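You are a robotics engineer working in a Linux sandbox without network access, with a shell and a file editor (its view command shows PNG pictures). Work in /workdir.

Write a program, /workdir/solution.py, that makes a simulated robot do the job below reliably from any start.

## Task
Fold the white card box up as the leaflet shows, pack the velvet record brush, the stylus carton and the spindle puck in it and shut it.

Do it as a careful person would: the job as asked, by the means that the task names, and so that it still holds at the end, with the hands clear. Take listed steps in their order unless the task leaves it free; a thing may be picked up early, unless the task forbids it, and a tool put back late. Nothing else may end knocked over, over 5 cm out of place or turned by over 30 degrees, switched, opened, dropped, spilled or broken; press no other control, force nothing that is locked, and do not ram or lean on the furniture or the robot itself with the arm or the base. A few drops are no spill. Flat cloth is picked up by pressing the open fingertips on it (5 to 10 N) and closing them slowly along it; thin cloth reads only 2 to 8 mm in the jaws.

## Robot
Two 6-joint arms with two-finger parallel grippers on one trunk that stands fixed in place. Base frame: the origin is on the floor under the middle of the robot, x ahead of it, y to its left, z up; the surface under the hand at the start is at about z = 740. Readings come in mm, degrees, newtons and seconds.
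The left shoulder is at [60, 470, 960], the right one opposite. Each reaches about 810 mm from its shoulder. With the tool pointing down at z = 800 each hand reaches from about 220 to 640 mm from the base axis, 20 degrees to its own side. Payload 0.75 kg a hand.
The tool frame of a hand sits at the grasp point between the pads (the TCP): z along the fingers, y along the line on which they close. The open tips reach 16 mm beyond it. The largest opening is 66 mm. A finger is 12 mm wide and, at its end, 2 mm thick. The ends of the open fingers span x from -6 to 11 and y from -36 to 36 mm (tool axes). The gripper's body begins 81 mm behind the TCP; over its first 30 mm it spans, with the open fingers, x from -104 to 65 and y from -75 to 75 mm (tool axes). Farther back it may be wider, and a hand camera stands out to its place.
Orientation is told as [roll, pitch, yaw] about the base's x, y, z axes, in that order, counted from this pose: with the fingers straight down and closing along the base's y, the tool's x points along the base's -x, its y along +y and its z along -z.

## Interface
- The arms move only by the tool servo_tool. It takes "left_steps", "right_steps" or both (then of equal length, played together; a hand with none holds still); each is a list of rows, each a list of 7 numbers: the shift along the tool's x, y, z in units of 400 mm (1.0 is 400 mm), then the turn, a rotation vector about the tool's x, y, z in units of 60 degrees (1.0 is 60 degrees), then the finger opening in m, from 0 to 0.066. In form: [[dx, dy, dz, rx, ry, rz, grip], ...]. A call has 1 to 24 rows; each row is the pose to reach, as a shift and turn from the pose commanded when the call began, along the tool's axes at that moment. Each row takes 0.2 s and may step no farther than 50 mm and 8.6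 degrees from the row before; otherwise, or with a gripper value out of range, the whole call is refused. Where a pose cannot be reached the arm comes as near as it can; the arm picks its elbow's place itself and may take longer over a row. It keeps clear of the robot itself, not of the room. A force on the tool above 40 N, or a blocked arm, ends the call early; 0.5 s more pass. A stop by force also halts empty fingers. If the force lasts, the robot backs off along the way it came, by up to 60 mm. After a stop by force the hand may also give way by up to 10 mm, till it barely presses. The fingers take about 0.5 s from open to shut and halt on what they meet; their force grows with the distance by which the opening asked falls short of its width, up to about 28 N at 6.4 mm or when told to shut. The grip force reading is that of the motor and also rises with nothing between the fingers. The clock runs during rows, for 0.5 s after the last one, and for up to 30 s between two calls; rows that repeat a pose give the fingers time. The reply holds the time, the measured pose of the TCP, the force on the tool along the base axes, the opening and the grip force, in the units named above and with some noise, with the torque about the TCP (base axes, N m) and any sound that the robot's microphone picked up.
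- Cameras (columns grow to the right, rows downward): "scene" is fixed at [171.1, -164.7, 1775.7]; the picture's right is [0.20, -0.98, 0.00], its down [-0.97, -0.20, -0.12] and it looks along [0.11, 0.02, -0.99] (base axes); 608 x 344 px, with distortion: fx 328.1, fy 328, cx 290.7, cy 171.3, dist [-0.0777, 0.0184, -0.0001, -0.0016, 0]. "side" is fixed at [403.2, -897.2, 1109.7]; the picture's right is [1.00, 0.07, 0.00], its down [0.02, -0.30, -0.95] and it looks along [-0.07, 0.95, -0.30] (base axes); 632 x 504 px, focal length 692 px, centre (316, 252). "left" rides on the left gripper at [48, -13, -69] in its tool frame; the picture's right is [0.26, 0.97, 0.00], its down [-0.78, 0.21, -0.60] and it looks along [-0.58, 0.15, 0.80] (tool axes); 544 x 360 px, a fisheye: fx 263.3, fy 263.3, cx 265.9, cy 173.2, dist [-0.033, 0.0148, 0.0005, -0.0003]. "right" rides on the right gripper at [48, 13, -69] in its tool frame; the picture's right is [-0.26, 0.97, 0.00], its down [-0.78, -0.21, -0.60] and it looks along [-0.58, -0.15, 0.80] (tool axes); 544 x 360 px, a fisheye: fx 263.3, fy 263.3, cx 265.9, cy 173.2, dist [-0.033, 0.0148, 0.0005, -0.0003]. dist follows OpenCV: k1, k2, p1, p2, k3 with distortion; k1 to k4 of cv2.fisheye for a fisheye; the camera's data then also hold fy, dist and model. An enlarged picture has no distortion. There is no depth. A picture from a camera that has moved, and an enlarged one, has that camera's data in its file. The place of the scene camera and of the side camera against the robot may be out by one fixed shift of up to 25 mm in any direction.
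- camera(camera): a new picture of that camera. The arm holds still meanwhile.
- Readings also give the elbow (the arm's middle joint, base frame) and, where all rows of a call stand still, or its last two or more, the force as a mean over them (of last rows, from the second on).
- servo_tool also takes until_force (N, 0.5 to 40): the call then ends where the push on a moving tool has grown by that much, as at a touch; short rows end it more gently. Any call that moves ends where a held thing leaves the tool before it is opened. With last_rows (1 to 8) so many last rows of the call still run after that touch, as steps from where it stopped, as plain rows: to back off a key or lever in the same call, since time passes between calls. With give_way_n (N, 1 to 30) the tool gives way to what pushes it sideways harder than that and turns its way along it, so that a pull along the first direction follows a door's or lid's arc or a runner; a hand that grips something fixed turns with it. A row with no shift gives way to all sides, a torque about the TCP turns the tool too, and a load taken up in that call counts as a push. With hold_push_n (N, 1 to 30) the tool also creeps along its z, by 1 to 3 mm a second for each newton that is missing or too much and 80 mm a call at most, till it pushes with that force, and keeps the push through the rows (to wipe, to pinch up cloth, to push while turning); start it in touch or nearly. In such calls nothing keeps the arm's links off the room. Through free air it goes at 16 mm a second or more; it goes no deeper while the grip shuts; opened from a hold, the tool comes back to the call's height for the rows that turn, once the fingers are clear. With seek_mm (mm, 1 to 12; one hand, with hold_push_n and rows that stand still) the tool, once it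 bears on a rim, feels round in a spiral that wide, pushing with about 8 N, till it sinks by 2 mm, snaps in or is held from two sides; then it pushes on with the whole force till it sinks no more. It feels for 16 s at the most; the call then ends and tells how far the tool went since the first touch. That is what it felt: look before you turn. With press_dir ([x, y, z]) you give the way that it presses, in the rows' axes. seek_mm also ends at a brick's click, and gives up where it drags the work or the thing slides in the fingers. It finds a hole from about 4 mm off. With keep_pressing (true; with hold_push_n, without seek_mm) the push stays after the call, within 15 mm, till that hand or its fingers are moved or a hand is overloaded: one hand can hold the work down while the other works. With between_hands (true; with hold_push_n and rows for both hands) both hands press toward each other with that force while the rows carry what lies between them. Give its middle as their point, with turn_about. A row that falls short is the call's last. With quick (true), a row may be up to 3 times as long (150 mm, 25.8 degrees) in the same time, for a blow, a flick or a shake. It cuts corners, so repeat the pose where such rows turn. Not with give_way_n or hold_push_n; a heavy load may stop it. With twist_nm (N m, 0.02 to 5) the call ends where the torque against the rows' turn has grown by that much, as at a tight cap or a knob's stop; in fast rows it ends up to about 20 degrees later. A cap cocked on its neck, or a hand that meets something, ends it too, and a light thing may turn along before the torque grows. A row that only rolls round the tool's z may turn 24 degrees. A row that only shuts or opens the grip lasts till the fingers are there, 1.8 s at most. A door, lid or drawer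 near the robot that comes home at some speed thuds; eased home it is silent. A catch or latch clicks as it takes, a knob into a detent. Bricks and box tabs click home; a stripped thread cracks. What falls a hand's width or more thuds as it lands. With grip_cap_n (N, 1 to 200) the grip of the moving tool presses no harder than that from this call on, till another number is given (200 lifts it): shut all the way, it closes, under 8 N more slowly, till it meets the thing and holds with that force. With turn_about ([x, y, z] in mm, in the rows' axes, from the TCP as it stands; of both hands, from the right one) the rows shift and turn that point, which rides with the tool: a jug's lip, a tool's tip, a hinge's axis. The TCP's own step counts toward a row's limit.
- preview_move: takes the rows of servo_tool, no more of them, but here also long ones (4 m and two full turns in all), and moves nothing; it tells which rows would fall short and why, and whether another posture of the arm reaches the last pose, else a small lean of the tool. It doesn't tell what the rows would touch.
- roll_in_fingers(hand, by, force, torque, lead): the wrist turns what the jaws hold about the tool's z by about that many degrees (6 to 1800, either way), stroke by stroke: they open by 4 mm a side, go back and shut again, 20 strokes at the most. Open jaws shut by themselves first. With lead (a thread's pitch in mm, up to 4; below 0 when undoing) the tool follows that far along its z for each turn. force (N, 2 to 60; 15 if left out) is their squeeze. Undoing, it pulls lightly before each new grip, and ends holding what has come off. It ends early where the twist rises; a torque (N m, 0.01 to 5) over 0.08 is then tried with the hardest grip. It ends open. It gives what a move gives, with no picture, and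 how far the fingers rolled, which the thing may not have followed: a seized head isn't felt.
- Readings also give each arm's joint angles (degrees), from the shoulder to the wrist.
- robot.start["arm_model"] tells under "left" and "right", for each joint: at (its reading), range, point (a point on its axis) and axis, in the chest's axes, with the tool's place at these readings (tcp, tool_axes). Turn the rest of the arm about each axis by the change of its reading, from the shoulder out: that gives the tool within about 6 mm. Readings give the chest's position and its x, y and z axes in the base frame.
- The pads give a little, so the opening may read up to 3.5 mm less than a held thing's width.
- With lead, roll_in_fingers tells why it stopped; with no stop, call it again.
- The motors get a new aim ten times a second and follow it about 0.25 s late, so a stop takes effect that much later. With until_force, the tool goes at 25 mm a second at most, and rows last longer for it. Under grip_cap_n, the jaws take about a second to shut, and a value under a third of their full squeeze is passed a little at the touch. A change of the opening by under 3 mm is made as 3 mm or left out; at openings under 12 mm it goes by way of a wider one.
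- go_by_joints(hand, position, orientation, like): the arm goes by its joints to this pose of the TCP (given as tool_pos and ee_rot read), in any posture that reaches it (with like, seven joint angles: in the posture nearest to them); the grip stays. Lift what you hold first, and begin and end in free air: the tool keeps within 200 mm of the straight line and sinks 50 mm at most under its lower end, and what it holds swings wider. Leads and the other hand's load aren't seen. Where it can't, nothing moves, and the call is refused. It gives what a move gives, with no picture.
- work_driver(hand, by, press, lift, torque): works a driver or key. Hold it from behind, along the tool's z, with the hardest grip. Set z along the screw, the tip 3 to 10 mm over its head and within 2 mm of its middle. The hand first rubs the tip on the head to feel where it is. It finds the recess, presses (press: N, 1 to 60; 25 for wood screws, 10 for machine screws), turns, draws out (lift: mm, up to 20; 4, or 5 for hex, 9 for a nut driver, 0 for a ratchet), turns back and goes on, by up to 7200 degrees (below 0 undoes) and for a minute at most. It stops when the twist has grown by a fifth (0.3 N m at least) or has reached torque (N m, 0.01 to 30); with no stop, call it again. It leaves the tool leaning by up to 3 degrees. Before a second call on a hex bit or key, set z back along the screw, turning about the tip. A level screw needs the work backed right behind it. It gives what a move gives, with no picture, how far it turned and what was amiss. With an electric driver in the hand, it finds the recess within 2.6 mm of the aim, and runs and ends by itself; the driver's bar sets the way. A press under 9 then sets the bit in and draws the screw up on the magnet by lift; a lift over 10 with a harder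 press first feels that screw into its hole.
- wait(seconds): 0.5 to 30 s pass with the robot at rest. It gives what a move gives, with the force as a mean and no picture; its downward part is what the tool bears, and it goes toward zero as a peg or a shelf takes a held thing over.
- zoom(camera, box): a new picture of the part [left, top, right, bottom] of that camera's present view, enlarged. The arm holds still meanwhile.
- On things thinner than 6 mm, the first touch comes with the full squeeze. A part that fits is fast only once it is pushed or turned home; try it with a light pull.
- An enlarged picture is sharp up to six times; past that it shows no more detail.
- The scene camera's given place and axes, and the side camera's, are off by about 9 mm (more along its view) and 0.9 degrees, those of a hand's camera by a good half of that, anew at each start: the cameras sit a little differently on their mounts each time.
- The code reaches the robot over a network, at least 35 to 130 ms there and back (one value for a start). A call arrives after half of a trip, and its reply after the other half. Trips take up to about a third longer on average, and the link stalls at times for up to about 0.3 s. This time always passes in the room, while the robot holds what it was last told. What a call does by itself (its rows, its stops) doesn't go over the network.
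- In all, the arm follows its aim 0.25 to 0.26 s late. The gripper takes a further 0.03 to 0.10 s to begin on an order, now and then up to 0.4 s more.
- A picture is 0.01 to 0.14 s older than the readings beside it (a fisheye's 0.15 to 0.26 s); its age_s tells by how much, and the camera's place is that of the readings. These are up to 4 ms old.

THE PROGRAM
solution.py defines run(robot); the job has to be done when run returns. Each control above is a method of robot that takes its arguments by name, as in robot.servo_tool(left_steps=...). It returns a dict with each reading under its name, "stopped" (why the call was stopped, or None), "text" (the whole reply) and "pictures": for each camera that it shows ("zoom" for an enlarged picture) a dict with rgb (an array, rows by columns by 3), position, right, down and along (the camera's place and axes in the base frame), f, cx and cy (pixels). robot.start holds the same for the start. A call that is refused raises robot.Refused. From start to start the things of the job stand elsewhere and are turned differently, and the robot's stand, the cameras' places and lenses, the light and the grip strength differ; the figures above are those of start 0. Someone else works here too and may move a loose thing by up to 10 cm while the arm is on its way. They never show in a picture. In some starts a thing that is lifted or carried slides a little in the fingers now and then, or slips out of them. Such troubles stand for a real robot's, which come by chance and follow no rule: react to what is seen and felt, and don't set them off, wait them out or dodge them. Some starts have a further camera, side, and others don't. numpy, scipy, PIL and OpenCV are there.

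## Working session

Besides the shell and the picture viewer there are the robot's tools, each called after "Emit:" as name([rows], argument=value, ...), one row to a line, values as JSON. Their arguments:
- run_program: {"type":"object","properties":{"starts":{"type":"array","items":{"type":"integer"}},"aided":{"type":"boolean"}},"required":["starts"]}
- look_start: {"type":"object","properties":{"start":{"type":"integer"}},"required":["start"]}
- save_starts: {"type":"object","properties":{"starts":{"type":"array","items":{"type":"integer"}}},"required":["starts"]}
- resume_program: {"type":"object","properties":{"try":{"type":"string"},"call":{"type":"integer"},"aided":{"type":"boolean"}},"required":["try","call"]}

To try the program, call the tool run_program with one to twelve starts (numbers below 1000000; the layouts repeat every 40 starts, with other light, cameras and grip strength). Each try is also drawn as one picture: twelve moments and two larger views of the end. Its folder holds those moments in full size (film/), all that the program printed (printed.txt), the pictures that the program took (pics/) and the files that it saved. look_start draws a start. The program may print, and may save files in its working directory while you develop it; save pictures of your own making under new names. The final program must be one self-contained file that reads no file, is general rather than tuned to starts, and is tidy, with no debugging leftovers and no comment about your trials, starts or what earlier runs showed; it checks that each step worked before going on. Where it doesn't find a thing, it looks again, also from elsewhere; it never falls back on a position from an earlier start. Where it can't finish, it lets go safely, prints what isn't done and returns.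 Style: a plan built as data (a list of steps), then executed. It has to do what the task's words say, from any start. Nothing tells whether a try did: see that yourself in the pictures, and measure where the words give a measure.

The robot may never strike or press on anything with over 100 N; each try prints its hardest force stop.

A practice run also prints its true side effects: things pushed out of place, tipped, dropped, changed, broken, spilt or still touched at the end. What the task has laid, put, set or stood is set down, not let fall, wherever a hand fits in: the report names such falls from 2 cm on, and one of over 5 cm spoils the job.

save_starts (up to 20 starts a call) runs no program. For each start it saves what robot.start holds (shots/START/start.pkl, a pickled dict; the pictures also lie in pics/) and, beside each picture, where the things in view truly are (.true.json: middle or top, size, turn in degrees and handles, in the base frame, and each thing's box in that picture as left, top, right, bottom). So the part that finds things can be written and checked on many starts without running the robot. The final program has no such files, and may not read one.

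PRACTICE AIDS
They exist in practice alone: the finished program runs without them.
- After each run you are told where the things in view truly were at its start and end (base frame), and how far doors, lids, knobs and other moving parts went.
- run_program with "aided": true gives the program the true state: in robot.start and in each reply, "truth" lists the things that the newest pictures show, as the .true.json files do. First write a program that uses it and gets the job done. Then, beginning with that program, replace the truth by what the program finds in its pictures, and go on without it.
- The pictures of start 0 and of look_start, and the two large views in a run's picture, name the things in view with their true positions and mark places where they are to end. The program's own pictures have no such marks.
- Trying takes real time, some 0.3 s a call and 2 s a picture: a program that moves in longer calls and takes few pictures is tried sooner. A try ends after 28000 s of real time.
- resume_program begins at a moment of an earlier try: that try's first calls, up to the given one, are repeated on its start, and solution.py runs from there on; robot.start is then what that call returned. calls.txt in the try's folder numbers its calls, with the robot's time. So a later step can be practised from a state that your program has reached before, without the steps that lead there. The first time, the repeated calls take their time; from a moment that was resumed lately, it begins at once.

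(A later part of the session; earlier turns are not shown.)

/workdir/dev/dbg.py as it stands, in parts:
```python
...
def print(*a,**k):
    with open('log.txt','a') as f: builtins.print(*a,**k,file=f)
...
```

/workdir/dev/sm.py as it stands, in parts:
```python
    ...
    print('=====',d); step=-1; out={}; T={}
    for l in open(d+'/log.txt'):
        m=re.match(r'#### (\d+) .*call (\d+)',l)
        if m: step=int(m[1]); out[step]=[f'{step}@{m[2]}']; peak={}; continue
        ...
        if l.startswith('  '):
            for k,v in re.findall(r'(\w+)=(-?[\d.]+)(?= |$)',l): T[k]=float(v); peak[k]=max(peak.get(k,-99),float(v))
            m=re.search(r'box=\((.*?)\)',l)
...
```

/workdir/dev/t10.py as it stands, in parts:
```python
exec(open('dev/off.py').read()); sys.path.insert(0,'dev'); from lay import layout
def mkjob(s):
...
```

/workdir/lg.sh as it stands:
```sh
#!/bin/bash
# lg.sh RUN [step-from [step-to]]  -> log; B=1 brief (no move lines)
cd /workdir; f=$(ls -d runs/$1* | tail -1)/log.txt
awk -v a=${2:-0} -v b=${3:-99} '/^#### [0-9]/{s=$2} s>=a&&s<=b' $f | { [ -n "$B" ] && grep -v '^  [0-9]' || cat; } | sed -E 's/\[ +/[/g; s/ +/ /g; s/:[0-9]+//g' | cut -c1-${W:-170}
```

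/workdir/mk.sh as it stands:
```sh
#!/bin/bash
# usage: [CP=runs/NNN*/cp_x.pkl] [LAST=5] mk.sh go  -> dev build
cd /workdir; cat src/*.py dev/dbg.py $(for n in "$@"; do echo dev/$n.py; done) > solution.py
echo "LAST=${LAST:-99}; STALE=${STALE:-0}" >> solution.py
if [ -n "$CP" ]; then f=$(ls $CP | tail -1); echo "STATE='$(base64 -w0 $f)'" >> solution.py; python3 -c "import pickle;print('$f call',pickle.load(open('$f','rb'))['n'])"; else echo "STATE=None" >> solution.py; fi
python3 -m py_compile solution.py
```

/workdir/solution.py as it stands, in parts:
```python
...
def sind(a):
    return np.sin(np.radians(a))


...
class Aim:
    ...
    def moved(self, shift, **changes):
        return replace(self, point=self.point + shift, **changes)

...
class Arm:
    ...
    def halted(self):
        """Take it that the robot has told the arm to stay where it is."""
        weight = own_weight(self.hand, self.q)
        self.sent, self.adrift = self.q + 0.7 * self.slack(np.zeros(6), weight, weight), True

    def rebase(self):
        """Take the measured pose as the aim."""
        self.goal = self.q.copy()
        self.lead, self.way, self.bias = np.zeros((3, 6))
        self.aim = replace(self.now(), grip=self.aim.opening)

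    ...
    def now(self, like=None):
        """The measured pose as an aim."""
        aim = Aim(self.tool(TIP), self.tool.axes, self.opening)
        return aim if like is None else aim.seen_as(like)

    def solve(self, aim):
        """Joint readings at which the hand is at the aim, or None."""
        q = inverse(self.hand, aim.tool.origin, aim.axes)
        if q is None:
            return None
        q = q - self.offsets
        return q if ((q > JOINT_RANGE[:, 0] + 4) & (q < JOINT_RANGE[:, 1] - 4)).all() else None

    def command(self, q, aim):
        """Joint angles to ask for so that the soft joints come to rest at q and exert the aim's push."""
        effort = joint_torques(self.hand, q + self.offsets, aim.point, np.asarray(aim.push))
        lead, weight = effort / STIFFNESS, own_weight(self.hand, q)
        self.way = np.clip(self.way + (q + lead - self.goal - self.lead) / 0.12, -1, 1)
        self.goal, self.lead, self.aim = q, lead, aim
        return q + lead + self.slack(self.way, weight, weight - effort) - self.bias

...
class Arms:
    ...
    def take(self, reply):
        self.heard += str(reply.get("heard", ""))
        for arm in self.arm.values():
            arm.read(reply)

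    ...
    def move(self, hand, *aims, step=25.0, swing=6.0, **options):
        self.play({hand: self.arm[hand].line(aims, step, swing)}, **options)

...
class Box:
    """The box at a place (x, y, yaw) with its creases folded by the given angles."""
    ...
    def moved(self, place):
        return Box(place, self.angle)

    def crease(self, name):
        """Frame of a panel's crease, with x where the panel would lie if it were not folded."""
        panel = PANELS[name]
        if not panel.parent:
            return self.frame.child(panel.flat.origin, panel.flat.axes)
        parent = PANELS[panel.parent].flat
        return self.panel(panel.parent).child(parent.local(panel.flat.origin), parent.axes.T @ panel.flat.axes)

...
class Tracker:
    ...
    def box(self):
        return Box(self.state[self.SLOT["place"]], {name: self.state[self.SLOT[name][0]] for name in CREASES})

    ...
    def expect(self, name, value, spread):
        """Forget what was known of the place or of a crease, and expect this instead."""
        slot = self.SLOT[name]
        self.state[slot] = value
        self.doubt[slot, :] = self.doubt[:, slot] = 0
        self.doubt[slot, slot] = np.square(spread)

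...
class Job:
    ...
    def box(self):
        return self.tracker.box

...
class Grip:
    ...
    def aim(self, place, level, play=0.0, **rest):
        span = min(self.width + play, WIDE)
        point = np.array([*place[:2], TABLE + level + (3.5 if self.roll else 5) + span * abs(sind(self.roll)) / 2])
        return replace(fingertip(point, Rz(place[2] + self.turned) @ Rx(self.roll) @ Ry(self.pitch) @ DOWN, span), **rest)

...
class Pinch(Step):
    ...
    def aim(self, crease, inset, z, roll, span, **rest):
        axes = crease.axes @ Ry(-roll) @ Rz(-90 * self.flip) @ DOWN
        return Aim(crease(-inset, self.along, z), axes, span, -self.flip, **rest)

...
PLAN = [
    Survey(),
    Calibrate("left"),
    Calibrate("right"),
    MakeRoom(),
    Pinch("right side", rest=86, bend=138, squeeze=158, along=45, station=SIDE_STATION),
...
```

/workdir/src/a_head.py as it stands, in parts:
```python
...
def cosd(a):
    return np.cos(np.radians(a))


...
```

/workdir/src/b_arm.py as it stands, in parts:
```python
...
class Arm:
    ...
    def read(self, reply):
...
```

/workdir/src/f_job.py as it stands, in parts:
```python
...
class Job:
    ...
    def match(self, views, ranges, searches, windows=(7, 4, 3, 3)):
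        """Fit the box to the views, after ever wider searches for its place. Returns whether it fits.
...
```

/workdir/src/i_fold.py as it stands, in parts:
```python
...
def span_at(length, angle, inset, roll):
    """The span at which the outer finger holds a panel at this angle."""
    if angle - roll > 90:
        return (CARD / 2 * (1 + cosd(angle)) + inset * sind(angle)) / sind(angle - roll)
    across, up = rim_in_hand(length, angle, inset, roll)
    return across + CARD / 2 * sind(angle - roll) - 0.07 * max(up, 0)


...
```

View /workdir/pics/a.png

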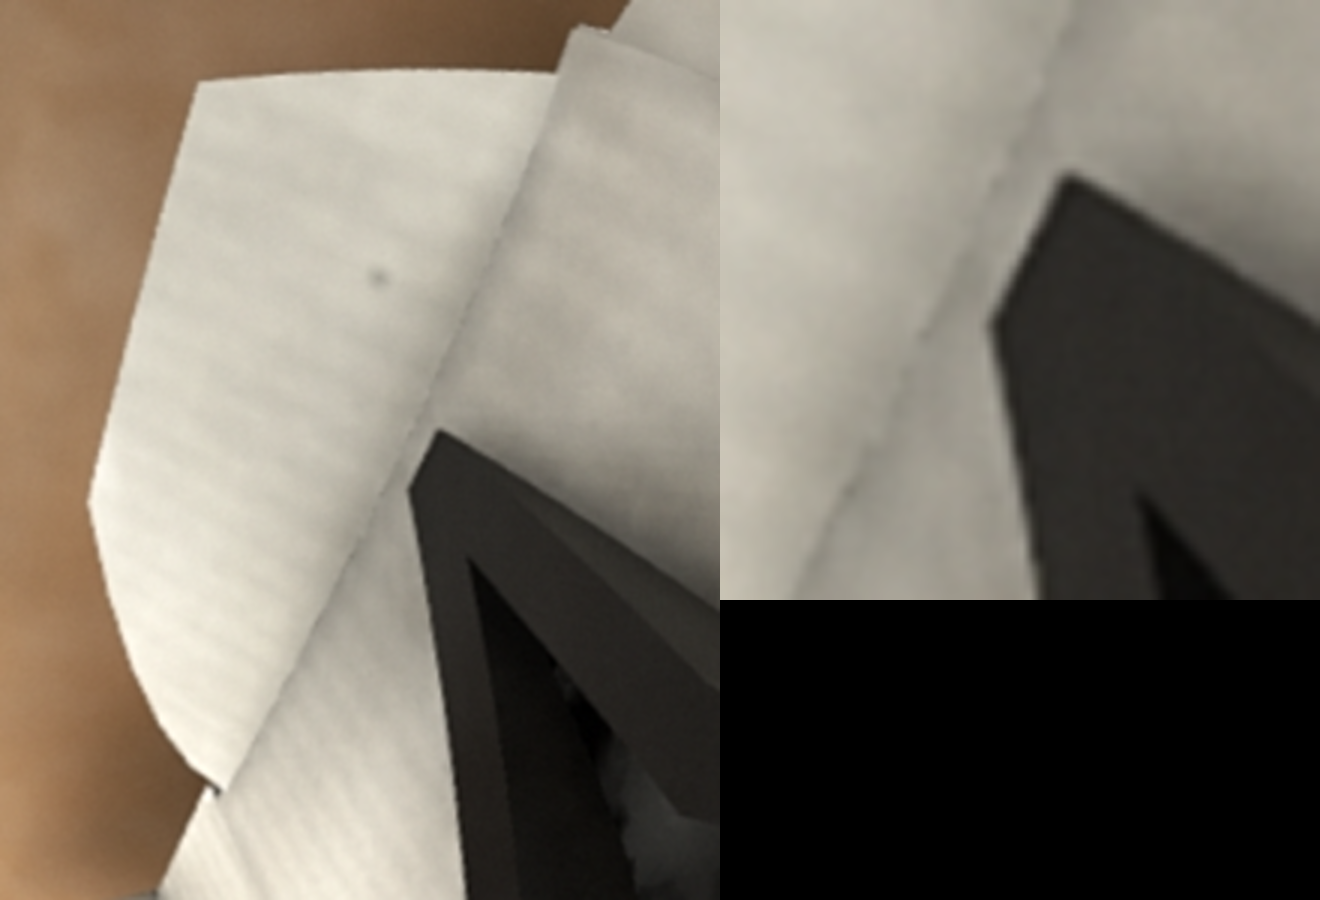

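```bash
cd /workdir && cat > dev/t12.py <<'E'
import re,sys,glob,numpy as np
exec(open('dev/off.py').read())
KEY={4:('RS',53.4,86.6,0),5:('LS',53.4,86.6,0),12:('RW',45.3,82,0),13:('LW',45.3,82,0),14:('FL',44.6,288.8,1)}
for r in sys.argv[1:]:
  for d in sorted(glob.glob('runs/'+r+'*')):
    T={};step=-1;out={};n=0
    for l in open(d+'/log.txt'):
        m=re.match(r'#### (\d+)',l)
        if m: step=int(m[1])
        if not l.startswith('  '): continue
        start=dict(T)
        for k,v in re.findall(r'(\w+)=(-?[\d.]+)(?= |$)',l): T[k]=float(v)
        if step not in KEY: continue
        k,L,c,ax=KEY[step]; v=[np.array(x.split(),float) for x in re.findall(r'\[(.*?)\]',l)]
        if 'set_on' in l and 'press:' in l: n=0; inset=c-abs(v[0][ax]); a0=T.get(k,0); p0=v[0][ax]
        elif 'stroke' in l.split()[1].split('<')[0]:
            n+=1; o=float(re.search(r' o([\d.]+)/',l)[1]); f=float(re.search(r' o[\d.]+/([\d.]+)',l)[1])
            if n==2 and a0<34 and f>1:
                roll=30 if a0<8 else 45; e=(o+f/8-span_at(L,T[k],0,roll))/cosd(roll)
                out.setdefault(k,[]).append(f'{a0:.0f}>{T[k]:.0f} in{inset:.0f}>{e:.0f} tip{abs(v[0][ax])-abs(p0):+.0f}')
    print(d[5:],' | '.join(k+' '+', '.join(o) for k,o in out.items()))
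E
python3 dev/t12.py 061 062 063 069
```

```text
061_start8 RW 17>81 in18>19 tip+0 | LW 0>44 in16>13 tip+4, 18>79 in16>16 tip+1 | FL 0>44 in15>15 tip+4, 16>81 in17>18 tip+1
062_start1 RS 10>60 in9>5 tip+3, 27>83 in13>10 tip+2 | LS 0>37 in8>4 tip+6, 14>65 in10>7 tip+4, 30>74 in15>-2 tip+2 | RW 16>78 in18>16 tip+2 | LW 1>45 in16>14 tip+4, 18>83 in18>19 tip+2 | FL 0>44 in16>14 tip+5, 18>80 in18>17 tip+3
062_start3 
062_start6 RS 0>36 in6>2 tip+2, 13>65 in12>7 tip+4, 30>88 in14>12 tip+1 | LS 0>37 in7>7 tip+4, 12>66 in9>9 tip+1, 29>91 in14>13 tip+1 | RW 0>44 in16>15 tip+2, 17>82 in18>18 tip+0 | LW 1>44 in16>14 tip+4, 17>81 in17>18 tip+1 | FL 0>45 in17>16 tip+2, 17>81 in20>17 tip+3
063_start0 RS 13>62 in8>3 tip+4, 28>83 in12>8 tip+3 | LS 0>36 in8>3 tip+6, 12>64 in8>6 tip+3
063_start2 RS 0>33 in6>0 tip+3, 11>62 in11>5 tip+5 | LS 0>36 in8>4 tip+4, 13>63 in9>3 tip+6 | RW 0>40 in14>9 tip+2, 16>78 in18>16 tip+3 | LW 1>44 in16>12 tip+5, 18>78 in17>13 tip+5
063_start3 LS 0>37 in7>5 tip+3, 13>65 in11>7 tip+4, 29>75 in14>-2 tip+3 | RW 17>79 in18>16 tip+4 | LW 1>45 in15>16 tip+2, 18>80 in18>16 tip+3 | FL 0>42 in16>12 tip+6, 17>80 in18>17 tip+3
063_start4 RS 8>61 in9>7 tip+3, 27>86 in13>13 tip+0 | LS 0>36 in7>4 tip+3, 14>65 in9>6 tip+4, 30>91 in14>13 tip+1 | RW 0>42 in16>13 tip+3, 16>81 in18>18 tip+1 | LW 1>43 in16>12 tip+5, 17>81 in18>17 tip+2 | FL 0>43 in15>13 tip+5, 16>81 in18>19 tip+0
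063_start5 
063_start7 RS 0>33 in7>0 tip+5, 13>64 in10>6 tip+4 | LS 0>36 in7>4 tip+4, 12>63 in10>5 tip+5 | RW 0>39 in16>10 tip+2, 16>80 in18>16 tip+2 | LW 1>44 in15>12 tip+5, 18>80 in17>16 tip+2 | FL 0>42 in16>12 tip+7, 17>81 in18>16 tip+3
069_start0 RS 0>35 in7>1 tip+3, 14>64 in10>5 tip+4 | LS 0>36 in8>3 tip+7, 14>66 in8>4 tip+4
069_start2 RS 0>34 in8>2 tip+5, 12>64 in10>7 tip+3 | LS 0>36 in7>4 tip+3, 13>62 in8>3 tip+5 | RW 0>39 in15>9 tip+3, 15>78 in18>17 tip+2 | LW 0>44 in16>13 tip+4, 18>70 in17>5 tip+6
069_start5 RS 0>36 in9>6 tip+5, 13>65 in9>8 tip+2 | LS 12>62 in8>4 tip+4, 29>86 in14>11 tip+3 | RW 0>41 in16>13 tip+2, 16>81 in18>18 tip+2 | LW 1>44 in16>13 tip+4, 18>80 in18>16 tip+4 | FL 0>44 in17>14 tip+6, 18>82 in17>18 tip+2
```

```bash
cd /workdir && W=200 ./lg.sh 063_start0 5 5 | grep -E "stroke|come_off|press_over|set_on|!!|withdraw" | tail -n +9 | head -9; echo; W=200 ./lg.sh 063_start3 4 4 | grep -E "stroke|come_off|press_over|set_on|!!|withdraw" | head -20; echo;  W=200 ./lg.sh 063_start3 13 13 | grep -E "stroke|come_off|press_over|set_on|!!|withdraw" | tail -n +9 | head -8; echo; W=200 ./lg.sh 062_start1 5 5 | grep -E "stroke|come_off|press_over|set_on|!!|withdraw" | tail -n +9 | head -5
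```

```text
 181 come_off<do l [-102.1 58.3 26.3] e [0. 0. 0.] F [-4 4 4] o60.4/0.0 LS=28.3
 182 withdraw<recover l [-82.4 58.4 99.2] e [-0.8 0.1 -0.8] F [-1 1 -6] o66.0/0.1 box=(416,89,853,14,12) BW=-2.7 LID=-1.5

 94 press<set_on l [78.2 46.2 2.6] e [-0.1 1.2 -0.4] F [-9 4 20] o65.3/0.0 
 95 stroke<do l [79.7 46.3 2.6] e [1.5 0.1 -0.1] F [10 -3 14] o59.8/9.4 
 96 stroke<do l [81.5 47.3 3.7] e [3.2 1.1 0.3] F [8 -4 9] o51.5/0.1 box=(371,129,741,-5,0) RS=12.5
 97 come_off<do l [78. 44.4 10.9] e [-0.2 -1.8 0.6] F [-15 8 2] o65.4/0.1 box=(368,129,742,-5,0)
 104 press<set_on l [76.6 45.2 2.7] e [-0.9 0.2 -0.3] F [1 -1 24] o65.6/1.2 
 105 stroke<do l [76.8 45. 2.5] e [0.3 -0.2 -0.3] F [12 -6 17] o61.4/6.1 
!! stopped stopped in row 15 (left hand): the held thing left the tool; the commanded pose is now the measured one
 107 stroke<do l [79.4 46.6 4.2] e [2.9 1.4 0.6] F [-2 2 25] o49.7/0.0 box=(360,131,742,-5,0) RS=28.7
!! stopped stopped in row 2 (left hand): the force on the tool passed its limit at 40 N (the readings are from after the stop); the commanded pose is now the measured one
 108 come_off<do l [101.1 45.6 27.1] e [0. 0. 0.] F [-1 1 4] o64.8/0.0 
 109 withdraw<recover l [77.8 46.3 98.8] e [-0.8 0.4 -1.2] F [-1 1 -6] o65.8/0.0 
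 123 press<set_on l [71.8 46.7 2.7] e [-0.5 1.7 -0.3] F [-11 7 22] o65.8/0.0 
 124 stroke<do l [72.1 46.7 2.7] e [0.3 -0.1 -0.1] F [9 -4 16] o59.2/9.2 
!! stopped stopped in row 15 (left hand): the held thing left the tool; the commanded pose is now the measured one
 126 stroke<do l [75. 46.7 4.1] e [3.2 -0. 0.4] F [6 0 20] o42.0/0.1 RS=90.7
 127 come_off<do l [72.1 44.9 11. ] e [0.3 -1.8 0.4] F [-12 7 2] o66.0/0.1 box=(358,132,742,-5,0) RS=47.9
 137 press<set_on l [61.4 44.6 2.7] e [-0.4 -0.4 -0.3] F [3 -1 27] o66.0/0.1 
 138 stroke<do l [61.5 44.5 2.5] e [0.2 -0.1 -0.2] F [2 0 19] o54.4/3.2 RS=52.2
 139 stroke<do l [63.3 45.1 4.6] e [1.9 0.4 1. ] F [6 -1 24] o15.4/6.7 RS=137.1 RFE=-4.0 RBE=-4.0
 140 come_off<do l [59. 46.2 7.1] e [-2.3 1.5 -3.5] F [-12 7 1] o66.0/0.2 box=(355,134,742,-5,0) RS=69.2 RFE=-0.7 RBE=-0.7

 456 stroke<do l [-67.1 227.6 4.5] e [-3.4 -0.3 0.8] F [-12 5 21] o46.1/4.4 LW=79.7
 457 come_off<do l [-63.4 227.4 11.2] e [0.4 -0.5 0.4] F [8 -7 -6] o65.9/0.0 box=(410,7,742,2,0) LW=38.0
 464 press<set_on l [-56.9 228. 2.5] e [0.5 0. -0.5] F [0 -3 24] o66.0/0.5 
 465 stroke<do l [-57.9 228.5 2.9] e [-1. 0.5 0.3] F [-6 3 17] o55.6/3.5 LW=44.3
 466 stroke<do l [-61.2 228.2 3.9] e [-4.4 0.2 0.5] F [-12 6 19] o19.0/0.1 LW=128.2
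 467 stroke<do l [-61.6 228.6 4.1] e [-4.8 0.6 0.7] F [-16 6 19] o8.5/19.5 LW=155.8
 468 come_off<do l [-56.7 227.4 11.1] e [0.2 -0.6 0.7] F [8 -8 -6] o65.9/0.1 box=(410,5,742,1,0) LW=88.1

 225 press<set_on l [-72. 58.1 2.9] e [0. 0.1 -0.1] F [3 -6 23] o65.7/0.1 
 226 stroke<do l [-72.3 58.1 2.7] e [-0.3 0.1 -0.2] F [-2 3 18] o59.1/6.8 
!! stopped stopped in row 15 (left hand): the held thing left the tool; the commanded pose is now the measured one
!! stopped stopped in row 2 (left hand): the held thing left the tool; the commanded pose is now the measured one
 229 stroke<do l [-73.9 58.5 4.1] e [-1.8 0.4 0.3] F [-7 7 19] o43.5/1.3 box=(442,96,741,13,0) LS=73.6
```

```bash
cd /workdir && cat > dev/e20.py <<'E'
import traceback
def run(robot):
    job=start(robot)
    try:
        job.arms.take(robot.start); job.robot.n=455
        job.tracker.expect('place',(405.3,3.5,-.8),(1,1,.3))
        for m in job.arms.arm.values(): m.aim=m.now(); m.halted(); m.rebase()
        arms=job.arms; arm=arms['left']; st=PLAN[13]; crease=Box(job.box.place).crease(st.name)
        def A(roll,span,inset=16.7,z=None,force=20,**k): return st.aim(crease,inset,1.2*sind(roll)+1.2 if z is None else z,roll,span,push=crease.axes@[-2*force/20,0,-force],**k)
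        a=A(45,45,grip=40,force=25); q=arm.solve(a); arm.way=np.zeros(6); arm.goal=q; arm.sent=arm.command(q,a); arm.adrift=False
        print('V',V)
        if V==1:
            for r,s in((35,50),(25,56),(15,62),(5,66)): arms.move('left',A(r,s,force=12))
            arms.move('left',A(0,66,force=0,z=9))
        if V==2:
            arms.move('left',A(45,43,force=10),*(A(45,s,force=10) for s in(49,55,61,66)))
            for r in(30,15,3): arms.move('left',A(r,66,force=10))
            arms.move('left',A(0,66,force=0,z=9))
        if V==3:
            for r in(35,25,15): arms.move('left',A(r,44,force=14))
            arms.move('left',*(A(10,s,force=10) for s in(49,55,61,66)))
            arms.move('left',A(0,66,force=0,z=9))
        if V==4:
            arms.move('left',A(45,43,force=6))
            arms.move('left',A(45,55,inset=22,z=6,force=0),A(45,66,inset=26,z=9,force=0))
            arms.move('left',A(0,66,inset=22,force=0,z=9))
        arms.move('left',arm.aim.moved(25*Z))
    except Exception: print(traceback.format_exc()[-1500:])
E
cat > v.sh <<'E'
#!/bin/bash
# v.sh CP script V
cd /workdir; CP=$1 ./mk.sh $2; echo "V=$3" >> solution.py
E
chmod +x v.sh; ./v.sh runs/069_start2/cp_12.pkl e20 1
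```

```text
runs/069_start2/cp_12.pkl call 404
```

Emit:
resume_program(try="069_start2", call=455, aided=true)

```text
start 2: the program ran to its end; ended at 1043 s after 6 calls; force stops 0; side effects: none; picture: runs/070_start2/film.png
truly, at the start (base frame, mm): white card box middle [474.0, 157.0, 741.0], turned -9.0 degrees; velvet record brush middle [285.0, -23.0, 750.0], turned -102.0 degrees; white card box inside top [475.0, 159.0, 743.0], turned -9.0 degrees; stylus carton middle [426.0, -140.0, 749.0], turned 38.0 degrees; spindle puck middle [349.0, -321.0, 748.0], turned -148.0 degrees; white card box inner wall middle [447.0, -8.0, 741.0], turned to -0.0 degrees (shut 90.0, open 0.0); white card box wall top middle [452.0, 21.0, 741.0], turned to -0.0 degrees (shut 90.0, open 0.0); white card box left front ear middle [345.0, 70.0, 741.0], turned to -0.0 degrees (shut 90.0, open 0.0); white card box left side middle [363.0, 176.0, 741.0], turned to -0.0 degrees (shut 90.0, open 0.0); white card box front wall middle [456.0, 50.0, 741.0], turned to -0.0 degrees (shut 90.0, open 0.0); white card box left back ear middle [381.0, 282.0, 741.0], turned to 0.0 degrees (shut 90.0, open 0.0); white card box right front ear middle [568.0, 32.0, 741.0], turned to -0.0 degrees (shut 90.0, open 0.0); white card box back wall middle [492.0, 264.0, 741.0], turned to -0.0 degrees (shut 90.0, open 0.0); white card box left lid wing middle [409.0, 386.0, 741.0], turned to 0.0 degrees (shut 90.0, open 0.0); white card box right side middle [586.0, 138.0, 741.0], turned to -0.0 degrees (shut 90.0, open 0.0); white card box lid middle [509.0, 366.0, 741.0], turned to 0.0 degrees (shut 90.0, open 0.0)
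truly, at the end (base frame, mm): white card box middle [407.0, -4.0, 742.0], turned -2.0 degrees; velvet record brush middle [534.0, -262.0, 750.0], turned -136.0 degrees; white card box inside top [407.0, -2.0, 743.0], turned -2.0 degrees; stylus carton middle [263.0, -274.0, 749.0], turned -1.0 degrees; spindle puck middle [349.0, -321.0, 748.0], turned -148.0 degrees; white card box left lid wing middle [317.0, 215.0, 754.0], turned to 36.5 degrees (shut 90.0, open 0.0); white card box lid middle [415.0, 207.0, 741.0], turned to 0.0 degrees (shut 90.0, open 0.0); white card box lid flap middle [419.0, 305.0, 742.0], turned to 0.1 degrees (shut 90.0, open 0.0); white card box left back ear middle [353.0, 75.0, 768.0], turned to 92.5 degrees (shut 90.0, open 0.0); white card box back wall middle [411.0, 104.0, 742.0], turned to -0.0 degrees (shut 90.0, open 0.0); white card box right lid wing middle [497.0, 207.0, 762.0], turned to 90.2 degrees (shut 90.0, open 0.0); white card box wall top middle [403.0, -82.0, 795.0], turned to 79.7 degrees (shut 90.0, open 0.0); white card box right back ear middle [467.0, 70.0, 768.0], turned to 92.8 degrees (shut 90.0, open 0.0); white card box left side middle [320.0, 0.0, 768.0], turned to 90.1 degrees (shut 90.0, open 0.0); white card box front wall middle [403.0, -86.0, 768.0], turned to 89.6 degrees (shut 90.0, open 0.0); white card box inner wall middle [403.0, -79.0, 770.0], turned to 99.4 degrees (shut 90.0, open 0.0)
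truly, parts that move: white card box inner wall turns from 90 (shut) to 0 (open) degrees: -0 at the start, -0 to 109.6 on the way, 99.4 at the end; white card box wall top turns from 90 (shut) to 0 (open) degrees: -0 at the start, -0.1 to 97.2 on the way, 79.7 at the end; white card box left front ear turns from 90 (shut) to 0 (open) degrees: -0 at the start, -37.7 to 159.5 on the way, 89.6 at the end; white card box left side turns from 90 (shut) to 0 (open) degrees: -0 at the start, -0 to 149 on the way, 90.1 at the end; white card box front wall turns from 90 (shut) to 0 (open) degrees: -0 at the start, -0.1 to 90.5 on the way, 89.6 at the end; white card box left back ear turns from 90 (shut) to 0 (open) degrees: 0 at the start, -37.6 to 168.2 on the way, 92.5 at the end; white card box right front ear turns from 90 (shut) to 0 (open) degrees: -0 at the start, -39.1 to 159.6 on the way, 89.6 at the end; white card box back wall turns from 90 (shut) to 0 (open) degrees: -0 at the start, -0.1 to 0.2 on the way, -0 at the end
```

```bash
cd /workdir && cat $(ls -d runs/* | tail -1)/log.txt | cut -c1-200
```

```text
V 1
  456  l [-69.  228.3   4.4] e [-3.7  0.3  1. ] F [ 7 -4  0] o49.2/0.0 box=(406,-4,742,-2,0) LW=36.5
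  457  l [-67.5 228.    4. ] e [-2.2  0.   0.8] F [ 8 -5  0] o56.0/0.0 
  458  l [-67.4 228.8   3.5] e [-2.1  0.8  0.4] F [ 8 -5 -2] o61.5/0.8 
  459  l [-68.4 229.1   3. ] e [-3.1  1.1  0.2] F [ 8 -5 -3] o65.5/0.4 
  460  l [-65.7 225.9  17.2] e [-0.4 -2.1  6.7] F [ 7 -5 -4] o65.5/0.1 
  461  l [-66.9 226.5  42.2] e [-1.6 -1.5  6.7] F [ 0  1 -7] o65.5/0.0 
```

```bash
cd /workdir && ls && wc -l src/*.py
```

```text
__pycache__
bak
dev
lg.sh
mk.sh
old
pics
runs
shots
solution.py
src
start0
v.sh
    94 src/a_head.py
   384 src/b_arm.py
   144 src/c_box.py
   257 src/d_eye.py
   134 src/e_room.py
   295 src/f_job.py
   173 src/g_items.py
   179 src/h_station.py
   336 src/i_fold.py
   219 src/j_lid.py
    60 src/k_plan.py
  2275 total
```

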